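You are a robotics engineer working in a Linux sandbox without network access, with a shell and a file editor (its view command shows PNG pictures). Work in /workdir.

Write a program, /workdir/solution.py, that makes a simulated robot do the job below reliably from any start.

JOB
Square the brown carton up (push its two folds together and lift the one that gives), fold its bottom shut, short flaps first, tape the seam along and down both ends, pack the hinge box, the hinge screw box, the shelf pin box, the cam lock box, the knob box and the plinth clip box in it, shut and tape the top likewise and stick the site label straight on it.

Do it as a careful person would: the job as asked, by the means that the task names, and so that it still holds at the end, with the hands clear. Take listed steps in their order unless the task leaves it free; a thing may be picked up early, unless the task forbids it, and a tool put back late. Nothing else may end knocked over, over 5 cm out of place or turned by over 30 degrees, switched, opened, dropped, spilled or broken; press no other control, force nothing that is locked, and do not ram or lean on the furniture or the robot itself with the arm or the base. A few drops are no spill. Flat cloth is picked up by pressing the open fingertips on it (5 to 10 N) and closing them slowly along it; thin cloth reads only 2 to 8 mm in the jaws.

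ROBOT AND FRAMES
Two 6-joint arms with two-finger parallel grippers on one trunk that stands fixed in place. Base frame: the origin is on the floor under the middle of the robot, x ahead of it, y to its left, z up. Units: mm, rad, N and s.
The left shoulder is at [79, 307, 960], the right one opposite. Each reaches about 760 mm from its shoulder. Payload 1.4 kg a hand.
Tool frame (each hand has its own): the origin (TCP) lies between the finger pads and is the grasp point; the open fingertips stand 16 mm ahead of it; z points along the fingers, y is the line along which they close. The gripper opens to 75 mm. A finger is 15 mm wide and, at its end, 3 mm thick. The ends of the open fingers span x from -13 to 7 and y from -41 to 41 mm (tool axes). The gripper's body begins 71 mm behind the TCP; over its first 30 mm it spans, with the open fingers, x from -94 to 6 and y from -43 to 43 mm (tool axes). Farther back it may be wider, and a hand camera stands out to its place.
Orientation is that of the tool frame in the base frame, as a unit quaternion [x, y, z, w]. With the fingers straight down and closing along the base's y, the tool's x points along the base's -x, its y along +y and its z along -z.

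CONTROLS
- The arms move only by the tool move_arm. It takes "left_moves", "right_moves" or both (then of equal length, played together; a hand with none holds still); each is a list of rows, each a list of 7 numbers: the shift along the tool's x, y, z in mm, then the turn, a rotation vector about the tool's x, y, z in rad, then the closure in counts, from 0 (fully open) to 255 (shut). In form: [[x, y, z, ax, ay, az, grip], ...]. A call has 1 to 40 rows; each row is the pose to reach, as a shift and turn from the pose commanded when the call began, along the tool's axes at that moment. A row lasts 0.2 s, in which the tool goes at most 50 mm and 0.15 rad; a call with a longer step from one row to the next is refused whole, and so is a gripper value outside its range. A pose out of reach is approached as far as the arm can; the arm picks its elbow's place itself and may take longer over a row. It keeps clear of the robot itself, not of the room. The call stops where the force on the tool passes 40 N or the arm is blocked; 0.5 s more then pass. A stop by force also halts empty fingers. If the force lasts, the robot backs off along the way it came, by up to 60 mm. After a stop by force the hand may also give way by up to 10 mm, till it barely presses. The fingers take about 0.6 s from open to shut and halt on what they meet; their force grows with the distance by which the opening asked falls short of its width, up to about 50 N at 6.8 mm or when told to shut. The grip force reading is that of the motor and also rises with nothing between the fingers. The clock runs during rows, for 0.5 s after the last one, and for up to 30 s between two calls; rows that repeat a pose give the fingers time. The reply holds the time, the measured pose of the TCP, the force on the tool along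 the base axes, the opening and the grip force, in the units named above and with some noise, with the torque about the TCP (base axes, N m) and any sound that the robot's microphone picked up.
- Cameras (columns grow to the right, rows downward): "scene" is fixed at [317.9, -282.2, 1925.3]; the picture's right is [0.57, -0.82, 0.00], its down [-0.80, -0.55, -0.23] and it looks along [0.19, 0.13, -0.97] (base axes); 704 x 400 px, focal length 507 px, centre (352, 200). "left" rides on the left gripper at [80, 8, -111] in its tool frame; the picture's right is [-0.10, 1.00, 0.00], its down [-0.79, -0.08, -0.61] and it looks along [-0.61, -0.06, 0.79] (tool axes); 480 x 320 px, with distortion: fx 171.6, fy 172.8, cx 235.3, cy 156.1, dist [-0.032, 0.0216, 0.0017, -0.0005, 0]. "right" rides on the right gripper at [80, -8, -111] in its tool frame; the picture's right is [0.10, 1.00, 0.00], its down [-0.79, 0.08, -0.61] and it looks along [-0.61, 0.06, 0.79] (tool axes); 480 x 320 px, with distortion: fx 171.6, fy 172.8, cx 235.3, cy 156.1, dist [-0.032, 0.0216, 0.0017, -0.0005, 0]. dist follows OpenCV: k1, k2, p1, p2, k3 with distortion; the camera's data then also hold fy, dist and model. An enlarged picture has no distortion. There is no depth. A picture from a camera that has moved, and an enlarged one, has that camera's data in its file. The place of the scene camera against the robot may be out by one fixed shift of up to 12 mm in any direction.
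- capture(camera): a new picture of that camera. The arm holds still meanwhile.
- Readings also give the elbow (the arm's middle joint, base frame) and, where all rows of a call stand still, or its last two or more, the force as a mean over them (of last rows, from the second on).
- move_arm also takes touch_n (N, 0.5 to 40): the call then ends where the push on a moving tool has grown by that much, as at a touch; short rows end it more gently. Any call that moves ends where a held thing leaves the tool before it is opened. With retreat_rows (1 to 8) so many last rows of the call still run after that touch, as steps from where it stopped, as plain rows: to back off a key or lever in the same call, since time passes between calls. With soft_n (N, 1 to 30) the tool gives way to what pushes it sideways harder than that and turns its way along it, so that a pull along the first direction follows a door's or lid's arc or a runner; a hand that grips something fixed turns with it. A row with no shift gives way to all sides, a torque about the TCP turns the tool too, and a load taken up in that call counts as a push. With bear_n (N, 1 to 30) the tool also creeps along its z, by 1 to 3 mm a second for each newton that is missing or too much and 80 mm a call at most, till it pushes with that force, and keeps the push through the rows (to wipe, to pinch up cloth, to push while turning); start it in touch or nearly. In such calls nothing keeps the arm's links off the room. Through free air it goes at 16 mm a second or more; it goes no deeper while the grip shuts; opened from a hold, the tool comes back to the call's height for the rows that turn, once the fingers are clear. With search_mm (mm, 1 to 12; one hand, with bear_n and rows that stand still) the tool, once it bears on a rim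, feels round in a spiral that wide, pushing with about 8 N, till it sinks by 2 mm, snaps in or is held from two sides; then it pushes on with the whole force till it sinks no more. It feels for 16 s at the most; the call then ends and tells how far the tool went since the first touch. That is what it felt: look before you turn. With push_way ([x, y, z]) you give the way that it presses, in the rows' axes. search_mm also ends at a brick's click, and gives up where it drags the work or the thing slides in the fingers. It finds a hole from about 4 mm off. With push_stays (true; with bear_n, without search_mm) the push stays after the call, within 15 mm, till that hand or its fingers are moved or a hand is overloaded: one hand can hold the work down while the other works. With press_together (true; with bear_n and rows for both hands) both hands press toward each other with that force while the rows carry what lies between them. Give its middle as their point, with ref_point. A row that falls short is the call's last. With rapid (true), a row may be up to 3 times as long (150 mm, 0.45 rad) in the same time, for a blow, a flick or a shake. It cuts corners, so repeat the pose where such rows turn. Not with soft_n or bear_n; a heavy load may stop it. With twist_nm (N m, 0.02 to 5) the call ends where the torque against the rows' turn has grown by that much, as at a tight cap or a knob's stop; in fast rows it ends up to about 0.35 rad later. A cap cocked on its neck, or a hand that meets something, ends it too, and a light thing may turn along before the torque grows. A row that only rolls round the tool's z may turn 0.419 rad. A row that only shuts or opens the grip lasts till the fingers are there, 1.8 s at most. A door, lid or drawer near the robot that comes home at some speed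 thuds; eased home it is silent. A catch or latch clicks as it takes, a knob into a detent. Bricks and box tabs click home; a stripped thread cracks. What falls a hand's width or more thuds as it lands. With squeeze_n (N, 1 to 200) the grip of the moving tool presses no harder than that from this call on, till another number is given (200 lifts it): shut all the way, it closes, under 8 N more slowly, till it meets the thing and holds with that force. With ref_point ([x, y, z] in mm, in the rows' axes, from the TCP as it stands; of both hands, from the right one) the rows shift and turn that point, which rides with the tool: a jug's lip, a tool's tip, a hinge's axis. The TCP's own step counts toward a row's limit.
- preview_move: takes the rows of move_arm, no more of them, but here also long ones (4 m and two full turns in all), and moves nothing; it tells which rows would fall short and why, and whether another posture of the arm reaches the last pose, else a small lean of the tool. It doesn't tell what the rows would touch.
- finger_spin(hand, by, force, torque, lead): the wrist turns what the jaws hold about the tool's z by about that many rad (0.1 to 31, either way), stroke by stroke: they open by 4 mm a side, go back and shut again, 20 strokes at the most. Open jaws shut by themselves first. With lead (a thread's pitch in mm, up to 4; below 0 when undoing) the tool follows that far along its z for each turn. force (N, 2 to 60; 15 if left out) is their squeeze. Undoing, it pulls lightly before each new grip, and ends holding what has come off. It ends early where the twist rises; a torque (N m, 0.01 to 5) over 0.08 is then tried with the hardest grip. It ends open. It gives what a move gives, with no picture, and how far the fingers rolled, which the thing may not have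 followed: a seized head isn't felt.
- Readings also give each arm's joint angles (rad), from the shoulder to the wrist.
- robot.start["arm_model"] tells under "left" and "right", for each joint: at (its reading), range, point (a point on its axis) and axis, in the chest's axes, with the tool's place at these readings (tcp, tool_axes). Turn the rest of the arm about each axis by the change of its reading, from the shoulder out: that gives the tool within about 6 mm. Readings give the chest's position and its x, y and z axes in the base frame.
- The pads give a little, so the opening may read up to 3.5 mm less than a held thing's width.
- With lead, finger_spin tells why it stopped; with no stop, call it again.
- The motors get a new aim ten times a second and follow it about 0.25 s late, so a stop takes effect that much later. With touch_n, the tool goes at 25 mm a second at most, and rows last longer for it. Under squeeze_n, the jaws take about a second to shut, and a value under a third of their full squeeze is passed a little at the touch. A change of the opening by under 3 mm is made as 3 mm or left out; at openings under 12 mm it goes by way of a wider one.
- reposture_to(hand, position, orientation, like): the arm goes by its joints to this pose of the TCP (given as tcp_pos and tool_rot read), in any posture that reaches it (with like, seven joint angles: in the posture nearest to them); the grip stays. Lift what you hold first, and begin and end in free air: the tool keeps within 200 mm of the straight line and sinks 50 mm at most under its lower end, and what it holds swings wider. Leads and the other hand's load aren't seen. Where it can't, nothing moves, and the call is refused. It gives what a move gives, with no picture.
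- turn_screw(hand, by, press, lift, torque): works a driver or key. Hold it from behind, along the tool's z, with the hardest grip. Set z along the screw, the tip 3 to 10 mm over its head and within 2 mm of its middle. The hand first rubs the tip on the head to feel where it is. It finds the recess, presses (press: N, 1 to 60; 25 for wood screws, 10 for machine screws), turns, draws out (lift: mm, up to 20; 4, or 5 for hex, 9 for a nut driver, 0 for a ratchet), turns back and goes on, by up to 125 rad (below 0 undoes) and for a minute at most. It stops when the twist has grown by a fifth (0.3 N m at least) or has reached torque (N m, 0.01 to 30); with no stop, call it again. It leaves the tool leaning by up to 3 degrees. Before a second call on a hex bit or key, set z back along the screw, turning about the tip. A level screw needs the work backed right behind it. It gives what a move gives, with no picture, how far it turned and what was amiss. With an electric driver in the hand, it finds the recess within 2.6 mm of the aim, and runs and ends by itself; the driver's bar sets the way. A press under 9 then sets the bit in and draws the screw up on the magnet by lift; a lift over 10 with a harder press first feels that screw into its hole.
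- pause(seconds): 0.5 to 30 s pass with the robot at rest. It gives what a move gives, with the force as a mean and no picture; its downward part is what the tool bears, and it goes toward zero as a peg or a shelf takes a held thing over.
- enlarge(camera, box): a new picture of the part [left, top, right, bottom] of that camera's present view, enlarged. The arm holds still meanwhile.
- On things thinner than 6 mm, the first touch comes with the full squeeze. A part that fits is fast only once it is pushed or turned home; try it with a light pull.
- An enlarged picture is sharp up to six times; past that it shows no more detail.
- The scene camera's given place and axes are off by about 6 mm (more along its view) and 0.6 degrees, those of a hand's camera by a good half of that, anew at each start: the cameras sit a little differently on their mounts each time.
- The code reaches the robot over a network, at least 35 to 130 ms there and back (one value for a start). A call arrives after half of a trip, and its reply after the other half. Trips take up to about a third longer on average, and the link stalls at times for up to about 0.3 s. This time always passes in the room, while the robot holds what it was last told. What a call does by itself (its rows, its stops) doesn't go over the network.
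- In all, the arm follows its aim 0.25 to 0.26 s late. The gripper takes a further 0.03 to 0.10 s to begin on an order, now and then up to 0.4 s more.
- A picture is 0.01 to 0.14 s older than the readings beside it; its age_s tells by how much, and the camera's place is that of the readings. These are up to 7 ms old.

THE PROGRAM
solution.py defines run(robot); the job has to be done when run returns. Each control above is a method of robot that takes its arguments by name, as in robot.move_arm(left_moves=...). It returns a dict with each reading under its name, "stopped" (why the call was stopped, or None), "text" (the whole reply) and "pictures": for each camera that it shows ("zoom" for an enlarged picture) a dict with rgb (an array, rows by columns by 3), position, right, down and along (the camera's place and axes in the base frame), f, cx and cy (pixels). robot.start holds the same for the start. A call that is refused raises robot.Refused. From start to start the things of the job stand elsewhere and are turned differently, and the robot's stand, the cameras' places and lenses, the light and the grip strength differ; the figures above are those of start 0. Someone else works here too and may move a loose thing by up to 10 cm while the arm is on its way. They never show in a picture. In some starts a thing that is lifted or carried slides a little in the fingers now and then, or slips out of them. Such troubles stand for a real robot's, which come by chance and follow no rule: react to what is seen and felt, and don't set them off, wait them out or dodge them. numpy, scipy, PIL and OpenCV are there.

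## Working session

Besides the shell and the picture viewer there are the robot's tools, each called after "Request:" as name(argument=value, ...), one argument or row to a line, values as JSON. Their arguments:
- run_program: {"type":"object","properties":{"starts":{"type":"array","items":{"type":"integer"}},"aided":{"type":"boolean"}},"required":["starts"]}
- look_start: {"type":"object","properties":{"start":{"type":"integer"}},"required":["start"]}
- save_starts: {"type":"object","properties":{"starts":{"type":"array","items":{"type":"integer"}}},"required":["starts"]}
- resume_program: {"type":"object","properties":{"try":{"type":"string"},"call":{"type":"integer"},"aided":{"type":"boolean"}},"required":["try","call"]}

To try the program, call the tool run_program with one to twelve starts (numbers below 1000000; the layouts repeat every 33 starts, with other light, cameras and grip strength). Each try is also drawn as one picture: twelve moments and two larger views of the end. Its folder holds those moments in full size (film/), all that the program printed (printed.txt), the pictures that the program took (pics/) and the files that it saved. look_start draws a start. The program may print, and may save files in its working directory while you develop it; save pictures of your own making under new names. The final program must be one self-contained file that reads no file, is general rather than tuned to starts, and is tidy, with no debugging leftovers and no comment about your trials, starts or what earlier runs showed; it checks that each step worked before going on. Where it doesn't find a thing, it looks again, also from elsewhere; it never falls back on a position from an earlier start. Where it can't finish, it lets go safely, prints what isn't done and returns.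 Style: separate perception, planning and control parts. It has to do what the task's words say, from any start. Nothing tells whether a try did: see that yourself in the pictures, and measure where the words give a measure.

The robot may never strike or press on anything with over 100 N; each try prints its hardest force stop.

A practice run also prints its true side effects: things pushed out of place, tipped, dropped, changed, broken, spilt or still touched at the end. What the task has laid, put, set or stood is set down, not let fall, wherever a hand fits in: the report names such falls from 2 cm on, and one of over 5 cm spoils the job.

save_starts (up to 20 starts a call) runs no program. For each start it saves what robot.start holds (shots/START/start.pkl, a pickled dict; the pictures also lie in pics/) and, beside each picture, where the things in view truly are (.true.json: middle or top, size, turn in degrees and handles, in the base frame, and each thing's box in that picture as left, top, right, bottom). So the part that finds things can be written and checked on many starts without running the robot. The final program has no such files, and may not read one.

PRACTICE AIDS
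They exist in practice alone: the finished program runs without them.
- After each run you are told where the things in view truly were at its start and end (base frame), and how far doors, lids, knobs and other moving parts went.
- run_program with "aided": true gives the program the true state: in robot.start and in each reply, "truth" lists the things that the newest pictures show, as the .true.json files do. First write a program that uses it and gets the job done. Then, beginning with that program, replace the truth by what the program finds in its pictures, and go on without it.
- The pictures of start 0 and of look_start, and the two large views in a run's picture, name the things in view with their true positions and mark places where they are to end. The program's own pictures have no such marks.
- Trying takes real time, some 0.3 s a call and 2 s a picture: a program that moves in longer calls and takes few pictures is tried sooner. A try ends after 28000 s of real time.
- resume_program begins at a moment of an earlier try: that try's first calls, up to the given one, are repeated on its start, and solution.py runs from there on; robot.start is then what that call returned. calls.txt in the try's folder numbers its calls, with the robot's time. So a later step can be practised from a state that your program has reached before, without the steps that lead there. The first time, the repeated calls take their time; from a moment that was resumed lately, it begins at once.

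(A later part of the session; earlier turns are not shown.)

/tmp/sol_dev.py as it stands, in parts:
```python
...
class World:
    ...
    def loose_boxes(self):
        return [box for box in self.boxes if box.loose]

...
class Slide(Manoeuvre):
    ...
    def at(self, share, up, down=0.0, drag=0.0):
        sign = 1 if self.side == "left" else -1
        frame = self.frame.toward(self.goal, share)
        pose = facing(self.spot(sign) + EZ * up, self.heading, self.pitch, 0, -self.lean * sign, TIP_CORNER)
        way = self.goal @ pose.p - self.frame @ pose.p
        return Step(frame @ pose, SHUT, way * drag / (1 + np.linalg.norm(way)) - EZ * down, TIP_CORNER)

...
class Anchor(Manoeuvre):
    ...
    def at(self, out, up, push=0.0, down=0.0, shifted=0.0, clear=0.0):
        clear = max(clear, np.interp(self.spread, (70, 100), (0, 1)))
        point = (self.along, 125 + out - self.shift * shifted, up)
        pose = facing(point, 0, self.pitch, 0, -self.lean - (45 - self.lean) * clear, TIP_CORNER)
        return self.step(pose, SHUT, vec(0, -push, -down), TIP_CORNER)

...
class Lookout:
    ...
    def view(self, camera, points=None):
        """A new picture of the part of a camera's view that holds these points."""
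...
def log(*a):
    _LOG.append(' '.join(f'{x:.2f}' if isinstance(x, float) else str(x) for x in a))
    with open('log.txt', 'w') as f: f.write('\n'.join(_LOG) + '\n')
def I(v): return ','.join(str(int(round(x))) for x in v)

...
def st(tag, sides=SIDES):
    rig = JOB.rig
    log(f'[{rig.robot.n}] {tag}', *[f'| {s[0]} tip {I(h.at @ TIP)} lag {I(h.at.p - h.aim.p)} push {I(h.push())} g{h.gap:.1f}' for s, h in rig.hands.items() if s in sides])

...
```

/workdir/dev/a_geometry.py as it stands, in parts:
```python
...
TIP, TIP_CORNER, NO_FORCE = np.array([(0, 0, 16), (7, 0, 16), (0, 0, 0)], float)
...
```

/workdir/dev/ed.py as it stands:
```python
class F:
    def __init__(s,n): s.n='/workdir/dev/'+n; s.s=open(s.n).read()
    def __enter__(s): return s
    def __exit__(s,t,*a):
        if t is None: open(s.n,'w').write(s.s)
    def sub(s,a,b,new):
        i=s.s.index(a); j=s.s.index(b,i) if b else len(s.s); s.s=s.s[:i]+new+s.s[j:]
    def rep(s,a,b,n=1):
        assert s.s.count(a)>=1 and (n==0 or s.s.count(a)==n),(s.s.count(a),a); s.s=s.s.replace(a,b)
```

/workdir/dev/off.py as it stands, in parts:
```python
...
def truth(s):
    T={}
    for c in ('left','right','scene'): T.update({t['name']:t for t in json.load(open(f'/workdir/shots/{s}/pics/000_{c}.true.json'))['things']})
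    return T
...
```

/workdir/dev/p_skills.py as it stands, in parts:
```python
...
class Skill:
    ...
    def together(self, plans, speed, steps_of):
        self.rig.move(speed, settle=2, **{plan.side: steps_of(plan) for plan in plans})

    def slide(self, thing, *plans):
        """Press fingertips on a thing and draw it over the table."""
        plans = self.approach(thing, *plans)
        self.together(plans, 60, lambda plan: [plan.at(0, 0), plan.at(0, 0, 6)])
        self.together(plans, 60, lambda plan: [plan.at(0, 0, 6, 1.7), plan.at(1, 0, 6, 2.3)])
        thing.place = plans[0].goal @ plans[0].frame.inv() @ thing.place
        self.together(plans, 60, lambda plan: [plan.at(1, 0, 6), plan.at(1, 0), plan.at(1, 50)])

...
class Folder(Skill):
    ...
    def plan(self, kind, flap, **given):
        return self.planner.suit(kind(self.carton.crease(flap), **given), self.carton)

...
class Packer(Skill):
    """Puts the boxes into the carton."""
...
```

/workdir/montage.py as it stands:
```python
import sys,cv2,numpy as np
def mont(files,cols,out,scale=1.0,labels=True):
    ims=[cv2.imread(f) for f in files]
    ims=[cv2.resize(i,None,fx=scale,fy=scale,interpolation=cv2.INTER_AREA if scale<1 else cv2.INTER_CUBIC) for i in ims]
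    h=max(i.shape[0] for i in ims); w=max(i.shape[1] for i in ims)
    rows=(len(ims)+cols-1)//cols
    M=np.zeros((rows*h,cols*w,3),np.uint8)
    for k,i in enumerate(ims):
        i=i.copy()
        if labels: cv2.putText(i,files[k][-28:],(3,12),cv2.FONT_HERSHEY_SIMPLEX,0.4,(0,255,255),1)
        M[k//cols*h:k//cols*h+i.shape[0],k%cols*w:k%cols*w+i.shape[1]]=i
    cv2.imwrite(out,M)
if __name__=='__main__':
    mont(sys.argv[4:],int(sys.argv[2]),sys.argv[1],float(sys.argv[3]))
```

```bash
cd /workdir; sed -n 130,245p runs/102_start25/log.txt | cut -c1-240; grep -n "" runs/102_start25/calls.txt | sed -n 452,475p | cut -c1-260; cat dev/devtools.py
```

```text
== checkpoint 10 call 267 t439 -> lay_down
plan LayDown(70 60 42) 1.00 LayDown(40 50 42) 1.00
[273]  saw carton by srl [0.37, 0.8] at 465,-288/22 moved -1,-3/-0.1 spread 89 flaps 90,86,89,89
[276] hang | l tip 414,-189,1002 lag 4,30,-33 push 1,-7,1 g75.0 | r tip 435,-383,1004 lag 11,-26,-10 push -2,5,1 g75.0
    truth: carton 389,-288,980 yaw -83.0 tilt 150, fbf 90, lbf 90, lw 88, rw 88
[280]  saw carton by s [0.37, 0.99, np.float64(3.0)] at 525,-275/5 moved 0,3/0.4 spread 91 flaps 0,1,1,-1
[280]  saw carton by s [0.28, 0.7] at 477,-272/6 moved 12,16/-15.7 spread 89 flaps 90,86,89,89
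[281]  saw carton by s [0.37, 0.97, np.float64(3.0)] at 525,-276/5 moved 0,3/0.3 spread 91 flaps 0,1,0,0
[281]  saw carton by s [0.36, 0.74] at 477,-272/5 moved 12,16/-16.1 spread 89 flaps 90,86,88,88
[286]  saw carton by srl [0.4, 0.9] at 526,-278/5 moved 0,0/0.5 spread 92 flaps 2,1,1,-5
[286]  saw carton by srl [0.39, 0.59] at 479,-284/6 moved 14,3/-15.8 spread 89 flaps 90,85,88,89
    truth: carton 521,-274,915 yaw -85.0 tilt 180, lbf 90, lw 88, rbf 90, rw 88
== checkpoint 11 call 287 t470 -> stand_up
plan StandUp(35 75 90) 1.00
[292]  saw carton by srl [0.37, 0.87] at 526,-278/6 moved 0,0/0.1 spread 93 flaps 1,1,0,-6
TROUBLE 296 the fingers missed the flap
    truth: carton 590,-226,920 yaw -60.0 tilt 173, fbf 90, ftf -5, lbf 90, lw 88
[303]  saw carton by srl [0.33, 0.82] at 569,-244/30 moved 44,33/24.8 spread 93 flaps -1,-2,-1,-7
[303]  saw carton by srl [0.16, 0.18] at 583,-237/31 moved -67,26/25.8 spread 91 flaps 1,9,-1,-6
plan StandUp(30 75 90) 1.00
[307]  saw carton by srl [0.37, 0.86] at 569,-244/30 moved 0,0/0.0 spread 93 flaps -1,-2,-1,-9
[316]  saw carton by srl [0.31, 0.72] at 485,-299/23 moved 15,1/-0.8 spread 91 flaps -4,0,0,-2
[316]  saw carton by srl [0.18, 0.53] at 526,-282/24 moved -42,-38/-6.3 spread 87 flaps 3,-3,3,-6
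    truth: carton 559,-260,792 yaw -66.0 tilt 90, fbf 90, ftf -3, lbf 90, lw 88
== checkpoint 12 call 317 t508 -> straighten
plan Drag(90) 1.00
[321]  saw carton by srl [0.36, 0.79] at 484,-299/23 moved -1,0/0.3 spread 93 flaps -3,-1,2,-4
[329]  saw carton by srl [0.34, 0.77] at 471,-300/24 moved 1,0/0.2 spread 93 flaps -3,-1,0,-4
    truth: carton 545,-262,792 yaw -66.0 tilt 90, bw 92, ftf -3, lbf 90, lw 88
== checkpoint 13 call 330 t521 -> pack
plan BoxGrasp(84 20 0) 1.00
[333]  saw hinge box by sl [0.54, 0.95] at 517,162/87 moved 3,-2/-0.9
[333]  saw hinge box by sl [0.44, 0.51] at 509,163/86 moved -5,-2/-1.7
[336] lifted | l tip 515,163,818 lag -3,1,-10 push 0,0,2 g51.5
[341]  saw hinge box by sl [0.52, 1.0] at 420,151/1 moved 0,1/0.8
[341]  saw hinge box by sl [0.45, 0.43] at 419,158/0 moved -1,8/0.1
plan BoxGrasp(55 20 0) 1.00
[346]  saw hinge box by srl [0.44, 1.0] at 419,152/1 moved -1,2/0.7
[346]  saw hinge box by srl [0.38, 0.4] at 418,162/4 moved -2,11/3.2
[349] lifted | r tip 415,149,820 lag -5,-5,-13 push 0,0,1 g51.3
plan Stow(0) 1.00
[352]  saw carton by sl [0.32, 0.95] at 471,-299/24 moved 0,1/-0.1 spread 92 flaps -4,-1,1,-3
[354] down | r tip 470,-376,765 lag -5,2,1 push 1,-1,-3 g51.3
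   off [-1.5  1.3  1.2]
   missing False slot 473,-377,750 -66 ([465.0, -376.0, 765.0], -155.0, 0)
plan BoxGrasp(55 20 0) 1.00
[360]  saw hinge screw box by srl [0.46, 1.0] at 432,42/-176 moved -1,-1/-0.1
[360]  saw hinge screw box by srl [0.39, 0.46] at 431,49/-176 moved -2,7/0.1
[363] lifted | r tip 428,39,817 lag -6,-5,-12 push 0,0,2 g45.3
plan Stow(0) 1.00
[366]  saw carton by sl [0.32, 0.95] at 469,-299/24 moved -2,0/0.2 spread 92 flaps -4,-1,0,-3
[368] down | r tip 531,-357,771 lag 3,2,4 push 0,-1,-2 g45.3
   off [ 7.4 -2.4  5.2]
   missing False slot 526,-357,750 -66 ([526.0, -358.0, 763.0], -154.0, 0)
plan BoxGrasp(60 20 0) 1.00
[373]  saw shelf pin box by sl [0.53, 1.0] at 425,-83/98 moved 1,0/-0.6
[373]  saw shelf pin box by sl [0.43, 0.43] at 426,-80/116 moved 1,3/17.4
[376] lifted | l tip 424,-82,820 lag -4,3,-8 push 0,0,1 g41.4
[381]  saw shelf pin box by sl [0.56, 1.0] at 421,0/0 moved 1,0/0.2
[381]  saw shelf pin box by sl [0.42, 0.47] at 420,9/1 moved 0,9/1.0
plan BoxGrasp(84 20 0) 1.00
[386]  saw shelf pin box by srl [0.54, 1.0] at 421,1/0 moved 0,1/0.2
[386]  saw shelf pin box by srl [0.44, 0.56] at 421,8/1 moved 0,9/0.9
[389] lifted | r tip 419,0,818 lag -3,-1,-7 push 0,0,1 g41.4
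plan Stow(7) 1.00
[393]  saw carton by srl [0.3, 0.96] at 467,-301/24 moved -2,-1/-0.2 spread 92 flaps -4,-1,0,-3
[395] down | r tip 446,-304,760 lag 3,0,3 push 0,0,-2 g41.4
   off [ 4.1 -1.6  2.2]
   missing False slot 441,-305,750 -66 ([439.0, -306.0, 760.0], -156.0, 3)
plan BoxGrasp(72 20 -20) 1.00
[400]  saw knob box by sl [0.44, 0.88] at 537,60/21 moved 0,-3/-0.2
[400]  saw knob box by sl [0.42, 0.52] at 535,63/21 moved -2,1/0.2
[403] lifted | l tip 535,61,822 lag -4,3,-9 push 0,0,1 g45.3
[408]  saw knob box by sl [0.48, 1.0] at 419,0/1 moved -1,0/0.7
[408]  saw knob box by sl [0.44, 0.53, np.float64(1.6)] at 416,-3/0 moved -4,-3/0.4
plan BoxGrasp(84 20 0) 1.00
[413]  saw knob box by srl [0.44, 0.99] at 419,1/1 moved 0,1/0.5
[413]  saw knob box by srl [0.41, 0.7] at 419,6/1 moved -1,6/0.5
[416] lifted | r tip 418,-1,822 lag -2,-3,-8 push 0,0,1 g45.3
plan Stow(7) 1.00
[420]  saw carton by srl [0.26, 0.96] at 467,-300/24 moved 0,1/-0.1 spread 92 flaps -4,0,0,-3
[422] down | r tip 491,-285,769 lag 1,-1,2 push 0,0,-2 g45.3
   off [ 3.6 -2.4  1.7]
   missing False slot 489,-283,750 -66 ([486.0, -287.0, 765.0], -155.0, 3)
plan BoxGrasp(60 20 0) 1.00
[428]  saw plinth clip box by srl [0.5, 1.0] at 566,-31/7 moved 0,-1/-0.1
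[428]  saw plinth clip box by srl [0.45, 0.58] at 567,-35/8 moved 0,-6/1.3
[431] lifted | r tip 565,-30,822 lag -4,-1,-8 push -1,0,1 g43.0
[437]  saw plinth clip box by srl [0.47, 1.0] at 421,2/1 moved 1,2/0.5
[437]  saw plinth clip box by srl [0.42, 0.54] at 421,8/2 moved 1,8/1.6
plan BoxGrasp(84 20 0) 1.00
[441]  saw plinth clip box by srl [0.51, 1.0] at 421,3/0 moved 0,0/-0.5
[441]  saw plinth clip box by srl [0.45, 0.66] at 421,8/1 moved 0,6/0.1
[444] lifted | r tip 420,2,820 lag -2,-1,-5 push 0,0,1 g43.0
plan Stow(7) 1.00
[448]  saw carton by srl [0.26, 0.97] at 466,-300/24 moved 0,0/-0.1 spread 92 flaps -4,0,0,-3
[450] down | r tip 449,-323,795 lag 0,1,2 push 0,0,-2 g43.0
   off [1.5 0.4 1. ]
   missing False slot 448,-324,785 -66 ([443.0, -320.0, 797.0], -156.0, 10)
plan Nudge(36 0 0) 0.98
[455]  saw cam lock box by sl [0.45, 1.0] at 701,131/21 moved 2,-1/0.9
[455]  saw cam lock box by sl [0.4, 0.59, np.float64(1.9)] at 674,133/21 moved -25,2/1.6
[460]  saw cam lock box by sl [0.38, 1.0] at 700,128/20 moved 1,-39/0.7
[460]  saw cam lock box by sl [0.36, 0.5, np.float64(1.9)] at 669,141/15 moved -30,-26/-5.1
plan Nudge(36 0 0) 0.98
[463]  saw cam lock box by sl [0.44, 1.0] at 700,130/21 moved 0,1/0.0
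[463]  saw cam lock box by sl [0.38, 0.73, np.float64(1.8)] at 675,131/22 moved -25,3/1.3
[468]  saw cam lock box by sl [0.41, 1.0] at 699,128/20 moved 0,-35/-0.3
[468]  saw cam lock box by sl [0.37, 0.52, np.float64(1.9)] at 668,140/14 moved -32,-23/-6.0
plan Nudge(36 0 0) 0.98
[471]  saw cam lock box by sl [0.44, 1.0] at 700,131/20 moved 0,3/0.0
[471]  saw cam lock box by sl [0.39, 0.67, np.float64(1.9)] at 673,132/21 moved -26,4/1.0
[476]  saw cam lock box by sl [0.42, 1.0] at 700,128/21 moved 1,-35/0.3
[476]  saw cam lock box by sl [0.37, 0.51, np.float64(1.9)] at 669,140/15 moved -31,-23/-5.2
plan Nudge(36 0 0) 0.98
[479]  saw cam lock box by sl [0.44, 1.0] at 700,130/20 moved -1,2/-0.3
452:452 717.5 s enlarge
453:453 721.0 s move_arm
454:454 721.1 s enlarge
455:455 721.3 s enlarge
456:456 724.5 s move_arm
457:457 726.5 s move_arm
458:458 729.9 s move_arm
459:459 730.0 s enlarge
460:460 730.2 s enlarge
461:461 731.7 s move_arm
462:462 731.8 s enlarge
463:463 731.9 s enlarge
464:464 735.1 s move_arm
465:465 737.1 s move_arm
466:466 740.6 s move_arm
467:467 740.7 s enlarge
468:468 740.8 s enlarge
469:469 742.3 s move_arm
470:470 742.4 s enlarge
471:471 742.5 s enlarge
472:472 745.7 s move_arm
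473:473 747.7 s move_arm
474:474 751.2 s move_arm
475:475 751.3 s enlarge


# ---------------- development aids (not part of the final program) ----------------
import traceback, pickle, json, time, sys, io, zlib
np.set_printoptions(precision=1, suppress=True, linewidth=170)
_LOG = ['']; DRY = False; STRICT = False; _G = globals()
def log(*a):
    _LOG.append(' '.join(f'{x:.2f}' if isinstance(x, float) else str(x) for x in a))
    with open('log.txt', 'w') as f: f.write('\n'.join(_LOG) + '\n')
def I(v): return ','.join(str(int(round(x))) for x in v)

class Spy:
    def __init__(self, robot, n0=0):
        self._r = robot; self.n = n0; self.Refused = robot.Refused; self.start = robot.start
        self.truth = {t['name']: t for t in robot.start.get('truth', [])}; self.fresh = list(self.truth); self.clock = 0
    def __getattr__(self, name):
        f = getattr(self._r, name)
        def call(**k):
            r = f(**k); self.n += 1
            self.clock = r.get('clock', self.clock)
            if r.get('truth'):
                self.truth.update({t['name']: t for t in r['truth']}); self.fresh = [t['name'] for t in r['truth']]
            extra = [l for l in r['text'].split('\n') if not l.startswith(('clock', 'left_', 'right_', 'chest', 'taken', 'left joints', 'right joints', 'stops so far'))]
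            if extra and name not in ('enlarge',): log('   !!', self.n, ' | '.join(extra).replace('; the commanded pose is now the measured one','').replace(', approached as far as the arm can',''))
            if r.get('stopped') and STRICT: raise RuntimeError(r['stopped'])
            return r
        return call

class _P(pickle.Pickler):
    def persistent_id(self, o):
        if isinstance(o, type) and _G.get(o.__name__) is o and o.__name__ != 'Rotation': return o.__name__
        if isinstance(o, Spy): return 'ROBOT'
def dumps(o):
    b = io.BytesIO(); _P(b).dump(o); return zlib.compress(b.getvalue(), 3)
def loads(b, robot=None):
    class U(pickle.Unpickler):
        def persistent_load(self, k): return robot if k == 'ROBOT' else _G[k]
    return U(io.BytesIO(zlib.decompress(b))).load()

def checkpoint(job, name):
    job.rig.note(job.rig.robot.pause(seconds=0.5))
    for v in job.eyes.wide.values(): v.rgb = None
    with open(f'cp_{name}.pkl', 'wb') as f: f.write(dumps((job.rig.robot.n, job)))
    log('== checkpoint', name, 'call', job.rig.robot.n, f't{job.rig.robot.clock:.0f}')

def begin(robot):
    spy = Spy(robot)
    if not RESUME: job = Job(spy)
    else:
        spy.n, job = min((loads(b, spy) for b in RESUME), key=lambda c: sum(math.dist(h.read.p, robot.start[s + '_tcp_pos']) for s, h in c[1].rig.hands.items())); job.equip(); job.planner.rated = {}; vars(job.world.carton).setdefault('sealed', False); [vars(h).setdefault('thing', None) for h in job.rig.hands.values()]; job.world.boxes.sort(key=lambda b: [k[0] for k in Box.KINDS].index(b.name))
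    _G['JOB'] = job
    return job

def st(tag, sides=SIDES):
    rig = JOB.rig
    log(f'[{rig.robot.n}] {tag}', *[f'| {s[0]} tip {I(h.at @ TIP)} lag {I(h.at.p - h.aim.p)} push {I(h.push())} g{h.gap:.1f}' for s, h in rig.hands.items() if s in sides])

def zoom(centre, radius, camera='scene'):
    v = JOB.eyes.whole(camera); c = np.array(centre, float)
    return JOB.eyes.view(camera, [c + v.pose.R[:, 1] * radius, c - v.pose.R[:, 1] * radius])

def carton_truth():
    r = JOB.rig.robot; T = r.truth; out = []
    for n in sorted(r.fresh):
        t = T[n]
        if n == 'brown carton': out.append(f"carton {I(t['centre'])} yaw {t['yaw']} tilt {t['tilt']}")
        elif 'carton' in n and 'now' in t and (abs(t['now']) > 1.5): out.append(''.join(w[0] for w in n.split()[2:]) + f" {t['now']:.0f}")
    if out: log('    truth:', ', '.join(out))

def why(P, m, *touched, balls=None):
    arm = P.arms[m.side]; w = P.world; worst = (9, '')
    groups = {'table': w.blocks()[:1], 'stand': list(w.STAND), **{t.name[:6]: t.blocks() for t in w.things() if t.name not in [x.name for x in touched]}}
    for k, s in enumerate(m.outline()):
        r = arm.room(s.pose); q = arm.joints(s.pose)
        worst = min(worst, (r / 12 / DEG, f'step{k} joints {None if q is None else I(q / DEG)}'))
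        if q is None: continue
        worst = min(worst, (arm.room(arm.aim(s, m.load())) / 6 / DEG, f'step{k} aim'))
        B = arm_balls(arm, q, np.vstack([hand_balls(s.opening), m.load().balls])); want = wanted_gaps(B)
        for n, b in groups.items():
            g = Obstacles(b).gaps(B); i = np.argmin(g / want); worst = min(worst, (g[i] / want[i], f'step{k} ball{i} {n} {g[i]:.0f}mm'))
        if balls is not None:
            g = Obstacles(w.STAND[:1], balls).gaps(B); i = np.argmin(g / want); worst = min(worst, (g[i] / want[i] + 1e-6, f'step{k} ball{i} balls {g[i]:.0f}mm'))
    return worst[1]
def dm(m): return type(m).__name__ + '(' + ' '.join(f'{getattr(m, k, None)}' for k in m.choices) + f') {m.ease:.2f}'

PEEK = True; SAVE = True
def peek(centre=None, radius=230):
    if PEEK and not DRY and JOB.world.carton.place:
        c = JOB.world.carton; v = zoom(c.place.p + (0, 0, 100) if centre is None else centre, radius); carton_truth()
        cv2.imwrite(f'peek_{JOB.rig.robot.n:04d}.jpg', v.rgb[..., ::-1])
def overlay(v,things=(),scale=1.0,hid=True):
    im=v.rgb[...,::-1].copy()
    if hid: im[v.hidden>0.5]=(im[v.hidden>0.5]*0.7+np.array([70,0,70])).clip(0,255)
    for t in things:
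        if t.place:
            for s in t.solids():
                p=v.project(t.place@s)
                if np.abs(p).max()<5000: cv2.polylines(im,[cv2.convexHull((p*8).round().astype(np.int32))],True,(0,255,0),1,cv2.LINE_AA,3)
    return cv2.resize(im,None,fx=scale,fy=scale,interpolation=cv2.INTER_AREA)
def seen(t, was, views, last, fits):
    extra = f' spread {t.spread / DEG:.0f} flaps {I(t.flaps / DEG)}' if isinstance(t, Carton) else ''
    text = f'  saw {t.name} by {"".join(v.camera[0] for v in views)} {last} ' + (f'at {I(t.place.p[:2])}/{t.place.yaw / DEG:.0f} moved {I(t.place.p[:2] - was.p[:2])}/{(t.place.yaw - was.yaw) / DEG:.1f}{extra}' if fits else 'FAILED')
    if 'JOB' not in _G: return print(text)
    n = JOB.rig.robot.n; log(f'[{n}]' + text)
    if SAVE:
        cv2.imwrite(f'saw_{n:04d}.jpg', np.hstack([overlay(v, [t], 320 / v.size[1]) for v in views]))
        slim = [copy.copy(v) for v in views]
        for v in slim: vars(v).pop('tone', None)
        open(f'saw_{n:04d}.pkl', 'wb').write(dumps((t.supposed(place=was), slim)))
FIRST = None; LAST = 99
def dev_step(job, k, step):
    if k < (getattr(job, 'at_step', 0) if FIRST is None else FIRST) or k > LAST + 1: return False
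    if k > getattr(job, 'at_step', 0): job.at_step = k; checkpoint(job, f'{k:02d}'); _LOG[-1] += ' -> ' + step.__name__
    return k <= LAST
```

```bash
cd /workdir; python3 montage.py /tmp/m.jpg 1 1.0 runs/102_start25/saw_0455.jpg runs/102_start25/saw_0460.jpg; cat dev/exp/s.py; cat dev/build.py; grep -n "class Box" -A62 dev/e_things.py; cat dev/c_space.py | sed -n 1,110p
```

```text
LAST = 99
import sys,glob
# usage: build.py exp.py [checkpoint.pkl]   |  build.py final
parts=sorted(glob.glob('/workdir/dev/[a-z]_*.py'))
src=''.join(open(p).read() for p in parts)
if sys.argv[1]=='final':
    src=''.join(l for l in src.splitlines(True) if not l.rstrip().endswith('# dev'))
else:
    src+=open('/workdir/dev/devtools.py').read()+'\nRESUME = %r\n'%([open(a,'rb').read() for a in sys.argv[2:]],)+open(sys.argv[1]).read()
compile(src,'solution.py','exec')
open('/workdir/solution.py','w').write(src)
90:class Box(Thing):
91-    """A small printed box with rounded edges; x lies along its length."""
92-
93-    KINDS = (("hinge box", "blue", (78, 52, 36)), ("hinge screw box", "red", (70, 46, 32)),
94-             ("shelf pin box", "yellow", (62, 42, 28)), ("cam lock box", "green", (74, 50, 34)),
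95-             ("knob box", "black", (76, 46, 38)), ("plinth clip box", "orange", (68, 44, 34)))
96-    WEIGHT = 1.0
97-    turns, faintest, misses = np.arange(-90, 90, 15) * DEG, 0.45, 0
98-
99-    def __init__(self, name, colour, size):
100-        super().__init__(name)
101-        self.colours = (colour,)
102-        self.length, self.width, self.height = size
103-
104-    @property
105-    def other_states(self):
106-        """It may have rolled over."""
107-        return [self.supposed(width=self.height, height=self.width)]
108-
109-    def solids(self):
110-        half = vec(self.length, self.width, self.height) / 2 - 0.75
111-        return [cuboid(-half, half) + EZ * self.height / 2]
112-
113-    def evidence(self, view):
114-        """Its colour, with the gaps that its print leaves filled."""
115-        colour = super().evidence(view)
116-        filled = np.zeros_like(colour)
117-        for outline in cv2.findContours((colour > 0.6).astype(np.uint8), cv2.RETR_EXTERNAL, cv2.CHAIN_APPROX_SIMPLE)[0]:
118-            if self.radius(view, outline) < 70:
119-                fill_hull(filled, outline[:, 0], 0.8)
120-        return np.maximum(colour, filled)
121-
122-    @staticmethod
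123-    def radius(view, outline):
124-        """How large an outline in a view is at the height of the boxes."""
125-        middle, radius = cv2.minEnclosingCircle(outline)
126-        return radius * view.mm_per_pixel(view.at_height(middle, TABLE_HEIGHT + 30))
127-
128-    def single_out(self, views, centre, half, yaws):
129-        """Of the patches of its colour, take the one that has its outline; False if none has."""
130-        unvisited, fits = [(view, np.minimum(evidence, 0.9)) for view, evidence in self.sights(views)], []
131-        while len(fits) < 5 and all(fit.agreement < 0.7 for fit in fits):
132-            _, self.place = search_shape(unvisited, self.solids(), centre, half, yaws, 1.5 * self.grid)[0]
133-            for view, evidence in unvisited:
134-                fill_hull(evidence, view.project(self.corners()), 0.3)
135-            middle = self.corners().mean(0)
136-            nearest = sorted(views, key=lambda view: (not view.sees(middle), view.mm_per_pixel(middle)))
137-            fits.append(self.locate(nearest[:5], self.place.p, (25, 25), yaws))
138-        best = max(fits, key=lambda fit: fit.agreement * (fit.spread[:2].max() < self.vaguest))
139-        self.adopt(best.values, centre[2])
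140-        self.last = [f'{fit.agreement:.2f}' for fit in fits]  # dev
141-        return best.agreement > self.enough
142-
143-    def ends(self):
144-        """Its place, and the same turned end for end."""
145-        return self.place, self.place @ Pose.flat(0, 0, 0, math.pi)
146-
147-    def load(self, place):
148-        """The box as the load of a hand in whose tool frame it has this place."""
149-        middle, half = EZ * self.height / 2, vec(self.length, self.width, 0) / 2 - 14
150-        centres = middle + half * list(itertools.product((-1, 0, 1), (-1, 1), [0]))
151-        return Load(placed(place, balls_at(centres, self.height / 2 + 3)), self.WEIGHT, place @ middle)
152-


# ======================================================================================
# Planning: room for the arms, and ways through it
# ======================================================================================

class Block:
    """An obstacle in the shape of a box."""

    def __init__(self, frame, low, high):
        self.pose, self.half = frame.stepped(np.add(low, high) / 2), np.subtract(high, low) / 2


FINGER_BALLS = np.array([(4, 13, 3), (-4, 13, 3), (3, -3, 4), (-22, -3, 4), (0, -22, 7), (-38, -22, 7),
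                         (-4, -46, 12), (-35, -48, 14), (-60, -48, 13), (-84, -52, 11)], float)
HAND_BALLS = np.array([(-44, 0, -90, 32), (-44, 0, -125, 32), (-12, 24, -74, 19), (-12, -24, -74, 19),
                       (-77, 24, -74, 19), (-77, -24, -74, 19), (-80, 0, -88, 16),
                       (10, 0, -112, 12), (45, 0, -112, 12), (80, 0, -112, 21)], float)


def hand_balls(gap):
    """Balls (x, y, z, radius) that cover a hand, in its tool frame; the fingertips come first."""
    x, z, radius = np.repeat(FINGER_BALLS, 2, axis=0).T
    y = (gap / 2 + radius) * np.tile([1, -1], len(FINGER_BALLS))
    return np.vstack([np.column_stack([x, y, z, radius]), HAND_BALLS])


def placed(pose, balls):
    return np.column_stack([pose @ balls[:, :3], balls[:, 3]])


LINK_BALLS = ((1, np.array([(0, 0, 180, 44), (0, 0, 264, 50)])),
              (2, np.array([(40, 20, 58, 42), (40, -20, 58, 42), (95, 0, 52, 52), (145, 0, 55, 46), (195, 0, 58, 42),
                            (245, 0, 60, 45)])),
              (3, np.array([(74, 0, 0, 40), (74, 0, 65, 42)])))


def arm_balls(arm, q, hand):
    """Balls that cover an arm and what its hand is made of or holds, in the base frame."""
    frames, tool = arm.chain(q)
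    return np.vstack([placed(tool, hand)] + [placed(frames[joint], balls) for joint, balls in LINK_BALLS])


def arm_parts(arm, q, tool, gap):
    """Groups of balls whose hulls hide what lies behind an arm; the fingers and the palm come first."""
    frames, hand = arm.chain(q)[0], placed(tool, hand_balls(gap))
    upper, fore, wrist = (placed(frames[joint], balls) for joint, balls in LINK_BALLS)
    return [hand[0:20:2], hand[1:20:2], hand[12:27], hand[27:], np.vstack([hand[20:22], wrist[:1]]),
            np.vstack([wrist, fore[-1:]]), np.vstack([fore, upper[-1:]]), np.vstack([upper, (*arm.base, 55)])]


def balls_at(points, radius):
    return np.column_stack([points, np.full(len(points), radius)])


class Obstacles:
    """Blocks and balls to keep clear of."""

    def __init__(self, blocks, balls=None):
        self.axes = np.array([block.pose.R for block in blocks])
        self.shifts = np.array([[block.pose.p @ block.pose.R] for block in blocks])
        self.halves, self.balls = np.array([[block.half] for block in blocks]), balls

    def gaps(self, balls):
        """The distance of each ball from the nearest obstacle."""
        beyond = np.abs(balls[:, :3] @ self.axes - self.shifts) - self.halves
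        gaps = (np.linalg.norm(np.maximum(beyond, 0), axis=-1) + np.minimum(beyond.max(-1), 0)).min(0)
        if self.balls is not None:
            gaps = np.minimum(gaps, (spatial.distance.cdist(balls[:, :3], self.balls[:, :3]) - self.balls[:, 3]).min(1))
        return gaps - balls[:, 3]


def plan_way(arm, start, goal, hand, obstacles, margin):
    """Tool poses along a free way by the joints; near its ends it may be as tight as they are."""
    ends = [arm.joints(start), arm.joints(goal)]
    if ends[0] is None or ends[1] is None:
        return None
    end_balls = [arm_balls(arm, q, hand) for q in ends]
    end_gaps = [obstacles.gaps(balls) for balls in end_balls]

    def steps(a, b):
        return np.linspace(a, b, 2 + int(np.abs((b - a) * vec(1, 1, 0.9, 0.6, 0.5, 0.4)).max() / 0.04))[1:]

    def free(q):
        balls = arm_balls(arm, q, hand)
        near_ends = [gaps.min() - 2 + 0.1 * np.abs(balls - near).max() for gaps, near in zip(end_gaps, end_balls)]
        return obstacles.gaps(balls).min() >= min(margin, *near_ends)

    def open_between(a, b):
        line = steps(a, b)
        return all(free(line[k]) for k in sorted(range(len(line)), key=lambda k: k % 4))

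    def candidates():
        """Poses to go by: first those that turn a long load about its far end, then higher ones, then any."""
        far_end = max(hand[:, :3], key=lambda centre: math.hypot(*centre[:2]))
        if math.hypot(*far_end[:2]) > 150:
            for pivot, share in itertools.product((0.7 * far_end, far_end), (0.5, 0.3, 0.7)):
                yield start.stepped(pivot).toward(goal.stepped(pivot), share).stepped(-pivot)
        for rise in (60, 130, 220):
            for pose in (start, goal):
                yield pose.moved(EZ * rise)
                yield pose.stepped((0, 0, -0.6 * rise)).moved(EZ * 0.5 * rise)
        chance = np.random.default_rng(0)
        for _ in range(500):
            pose = start.toward(goal, np.clip(chance.uniform(-0.3, 1.3), 0, 1))
            spread = chance.uniform(0.2, 1)
            shift = (chance.normal(0, 110, 3) + EZ * chance.uniform(0, 300)) * spread
            yield Pose(pose.p + shift, spun(chance.normal(0, 0.5 * spread, 3)) @ pose.R)

    def search():
```

View /tmp/m.jpg

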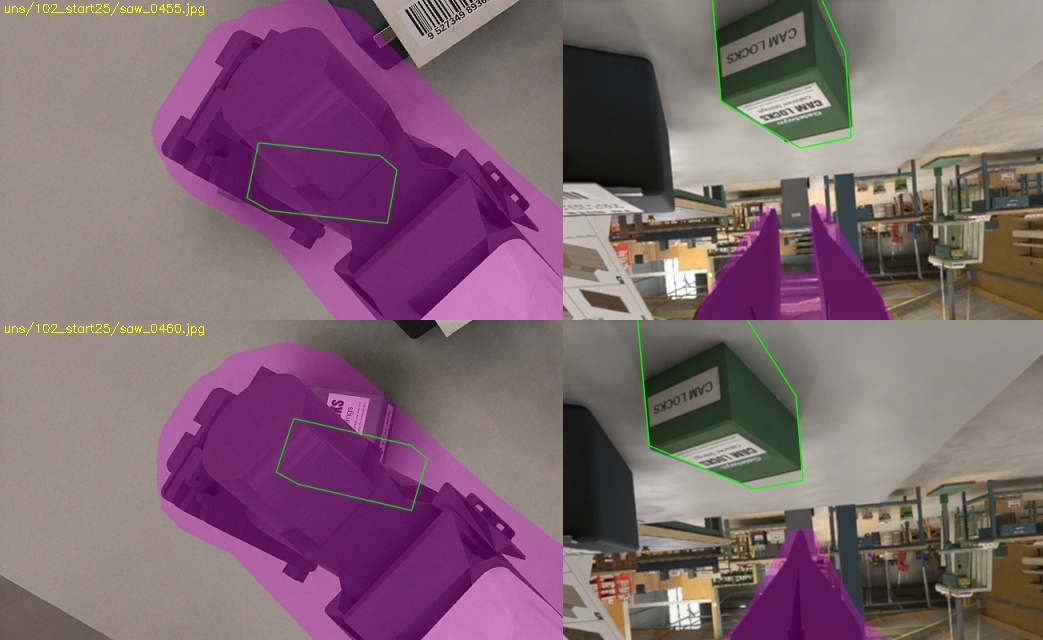

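```bash
cd /workdir/dev; python3 - <<'E'
exec(open('/workdir/dev/ed.py').read())
with F('p_skills.py') as f:
    f.rep('''        self.together(plans, 60, lambda plan: [plan.at(0, 0, 6, 1.7), plan.at(1, 0, 6, 2.3)])
''','''        st('pressed', [p.side for p in plans]); log('   want', *[I(p.at(0, 0).pose @ TIP_CORNER) + ' is ' + I(self.rig.hands[p.side].at @ TIP_CORNER) for p in plans]); cv2.imwrite(f'peek_{self.rig.robot.n:04d}.jpg', self.eyes.view(plans[0].side).rgb[..., ::-1]); log(self.rig.robot.truth.get(thing.name))  # dev
        self.together(plans, 60, lambda plan: [plan.at(0, 0, 6, 1.7), plan.at(1, 0, 6, 2.3)])
        st('slid', [p.side for p in plans]); log('   want', *[I(p.at(1, 0).pose @ TIP_CORNER) + ' is ' + I(self.rig.hands[p.side].at @ TIP_CORNER) for p in plans]); cv2.imwrite(f'peek_{self.rig.robot.n:04d}.jpg', self.eyes.view(plans[0].side).rgb[..., ::-1]); log(self.rig.robot.truth.get(thing.name))  # dev
''')
E
cat > exp/n.py <<'E'

LAST = 13
_pn = Packer.pack_next
def _pack_next(self):
    _G['CNT'] = _G.get('CNT', 0) + (len(self.world.loose_boxes()) == 1)
    if _G['CNT'] > 1: raise RuntimeError('enough')
    return _pn(self)
Packer.pack_next = _pack_next
E
python3 build.py exp/n.py ../runs/102_start25/cp_13.pkl; grep -n "TIP_CORNER =\|TIP =" *.py; grep -n "def facing" -A14 a_geometry.py
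```

```text
123:def facing(point, heading, pitch, roll=0.0, lean=0.0, part=(0, 0, 0)):
124-    """The pose that brings a part of a hand to a point; the angles are in degrees.
125-
126-    At pitch 90 the fingers point down, at roll 0 the camera is underneath, and the lean is a last
127-    turn about the x axis.
128-    """
129-    level = Pose.aimed(point, EX, -EZ).R @ turn(EZ, roll * DEG)
130-    axes = turn(EX, lean * DEG) @ turn(EZ, heading * DEG) @ turn(EY, pitch * DEG) @ level
131-    return Pose(point, axes).stepped(np.negative(part))
132-
133-
134-def ring(radius, count=12):
135-    angles = np.arange(count) * 2 * math.pi / count
136-    return radius * np.column_stack([np.cos(angles), np.sin(angles), np.zeros(count)])
137-
```

Request:
resume_program(
  try="102_start25",
  call=330,
  aided=true,
)

```text
start 25: the program ran to its end; ended at 743 s after 137 calls; force stops 0; side effects: none; picture: runs/103_start25/film.png
truly, at the start (base frame, mm): brown carton middle [494.0, -270.0, 742.0], turned -64.0 degrees; hinge box middle [511.0, 164.0, 758.0], turned -2.0 degrees; brown carton inside top [454.0, -289.0, 828.0], turned -64.0 degrees; hinge screw box middle [430.0, 43.0, 756.0], turned -86.0 degrees; shelf pin box middle [421.0, -82.0, 754.0], turned -172.0 degrees; cam lock box middle [696.0, 132.0, 757.0], turned -70.0 degrees; knob box middle [533.0, 63.0, 759.0], turned -69.0 degrees; plinth clip box middle [562.0, -29.0, 757.0], turned -83.0 degrees; site label middle [677.0, -7.0, 815.0], turned -117.0 degrees; brown carton left bottom flap middle [398.0, -278.0, 749.0], turned to 0.0 degrees (shut 90.0, open 0.0); brown carton front bottom flap middle [410.0, -311.0, 742.0], turned to 0.0 degrees (shut 90.0, open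 0.0); brown carton left wall middle [479.0, -238.0, 749.0], turned to 2.0 degrees (shut 90.0, open 0.0); brown carton left top flap middle [560.0, -199.0, 749.0], turned to 0.0 degrees (shut 90.0, open 0.0); brown carton back bottom flap middle [485.0, -464.0, 752.0], turned to 0.0 degrees (shut 90.0, open 0.0); brown carton front top flap middle [579.0, -229.0, 742.0], turned to 0.0 degrees (shut 90.0, open 0.0); brown carton back wall middle [569.0, -422.0, 752.0], turned to 178.0 degrees (shut 90.0, open 0.0)
truly, at the end (base frame, mm): brown carton middle [543.0, -263.0, 792.0], turned -66.0 degrees; hinge box middle [466.0, -377.0, 765.0], turned -155.0 degrees; brown carton inside top [464.0, -298.0, 748.0], turned -66.0 degrees; hinge screw box middle [528.0, -356.0, 763.0], turned -154.0 degrees; shelf pin box middle [438.0, -308.0, 759.0], turned -154.0 degrees; cam lock box middle [696.0, 132.0, 757.0], turned -70.0 degrees; knob box middle [488.0, -287.0, 765.0], turned -155.0 degrees; plinth clip box middle [445.0, -321.0, 797.0], turned -156.0 degrees; site label middle [677.0, -7.0, 815.0], turned -117.0 degrees; brown carton back top flap middle [387.0, -338.0, 886.0], turned to 0.0 degrees (shut 90.0, open 0.0)
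truly, parts that move: brown carton left bottom flap turns from 90 (shut) to 0 (open) degrees: 0 at the start, 0 to 162.1 on the way, 89.9 at the end; brown carton front bottom flap turns from 90 (shut) to 0 (open) degrees: 0 at the start, -1.5 to 90.3 on the way, 90.1 at the end; brown carton left wall turns from 90 (shut) to 0 (open) degrees: 2 at the start, 2 to 135 on the way, 88.3 at the end; brown carton left top flap turns from 90 (shut) to 0 (open) degrees: 0 at the start, -1.4 to 0.1 on the way, -1.4 at the end; brown carton back bottom flap turns from 90 (shut) to 0 (open) degrees: 0 at the start, -4.1 to 90.3 on the way, 90.2 at the end; brown carton front top flap turns from 90 (shut) to 0 (open) degrees: 0 at the start, -17.8 to 2 on the way, -2.8 at the end; brown carton back wall turns from 90 (shut) to 0 (open) degrees: 178 at the start, 45 to 178 on the way, 91.7 at the end; brown carton back top flap turns from 90 (shut) to 0 (open) degrees: 0 at the start, -1.1 to 2.2 on the way, 0 at the end
Stopped, since enough. Not done: pack the boxes, fold the top, tape the top, stick the label on, smooth the label down, put the tape gun back, take the hands away.
```

```bash
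cd /workdir; grep -A14 "plan Nudge" runs/103_start25/log.txt | cut -c1-250; ls runs/103_start25/peek*; python3 montage.py /tmp/m.jpg 2 1.0 $(ls runs/103_start25/peek* | tail -2); grep -n "TIP" dev/a_geometry.py
```

```text
plan Nudge(36 0 0) 0.98
[455]  saw cam lock box by sl [0.45, 1.0] at 701,131/21 moved 2,-1/1.0
[455]  saw cam lock box by sl [0.4, 0.6, np.float64(2.0)] at 677,134/23 moved -22,2/3.5
[456] pressed | l tip 703,126,782 lag 34,-9,56 push 1,0,-6 g0.0
   want 701,125,777 is 699,126,777
{'name': 'cam lock box', 'centre': [696.0, 132.0, 757.0], 'size': [50.0, 74.0, 34.0], 'yaw': -70.0, 'tilt': 0, 'foot_top_z': [740.0, 774.0]}
[458] slid | l tip 679,179,749 lag 15,-9,26 push 2,1,-5 g0.0
   want 700,161,777 is 674,180,744
{'name': 'cam lock box', 'centre': [696.0, 132.0, 757.0], 'size': [50.0, 74.0, 34.0], 'yaw': -70.0, 'tilt': 0, 'foot_top_z': [740.0, 774.0]}
[462]  saw cam lock box by sl [0.39, 1.0] at 700,129/20 moved 1,-38/0.5
[462]  saw cam lock box by sl [0.36, 0.52, np.float64(1.9)] at 669,141/14 moved -30,-26/-5.4
GAVE UP 462 Traceback (most recent call last):
  File "solution.py", line 3321, in run
    self.persist(*step)
    ~~~~~~~~~~~~^^^^^^^
runs/103_start25/peek_0356.jpg
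runs/103_start25/peek_0370.jpg
runs/103_start25/peek_0397.jpg
runs/103_start25/peek_0424.jpg
runs/103_start25/peek_0452.jpg
runs/103_start25/peek_0456.jpg
runs/103_start25/peek_0458.jpg
29:TIP, TIP_CORNER, NO_FORCE = np.array([(0, 0, 16), (7, 0, 16), (0, 0, 0)], float)
```

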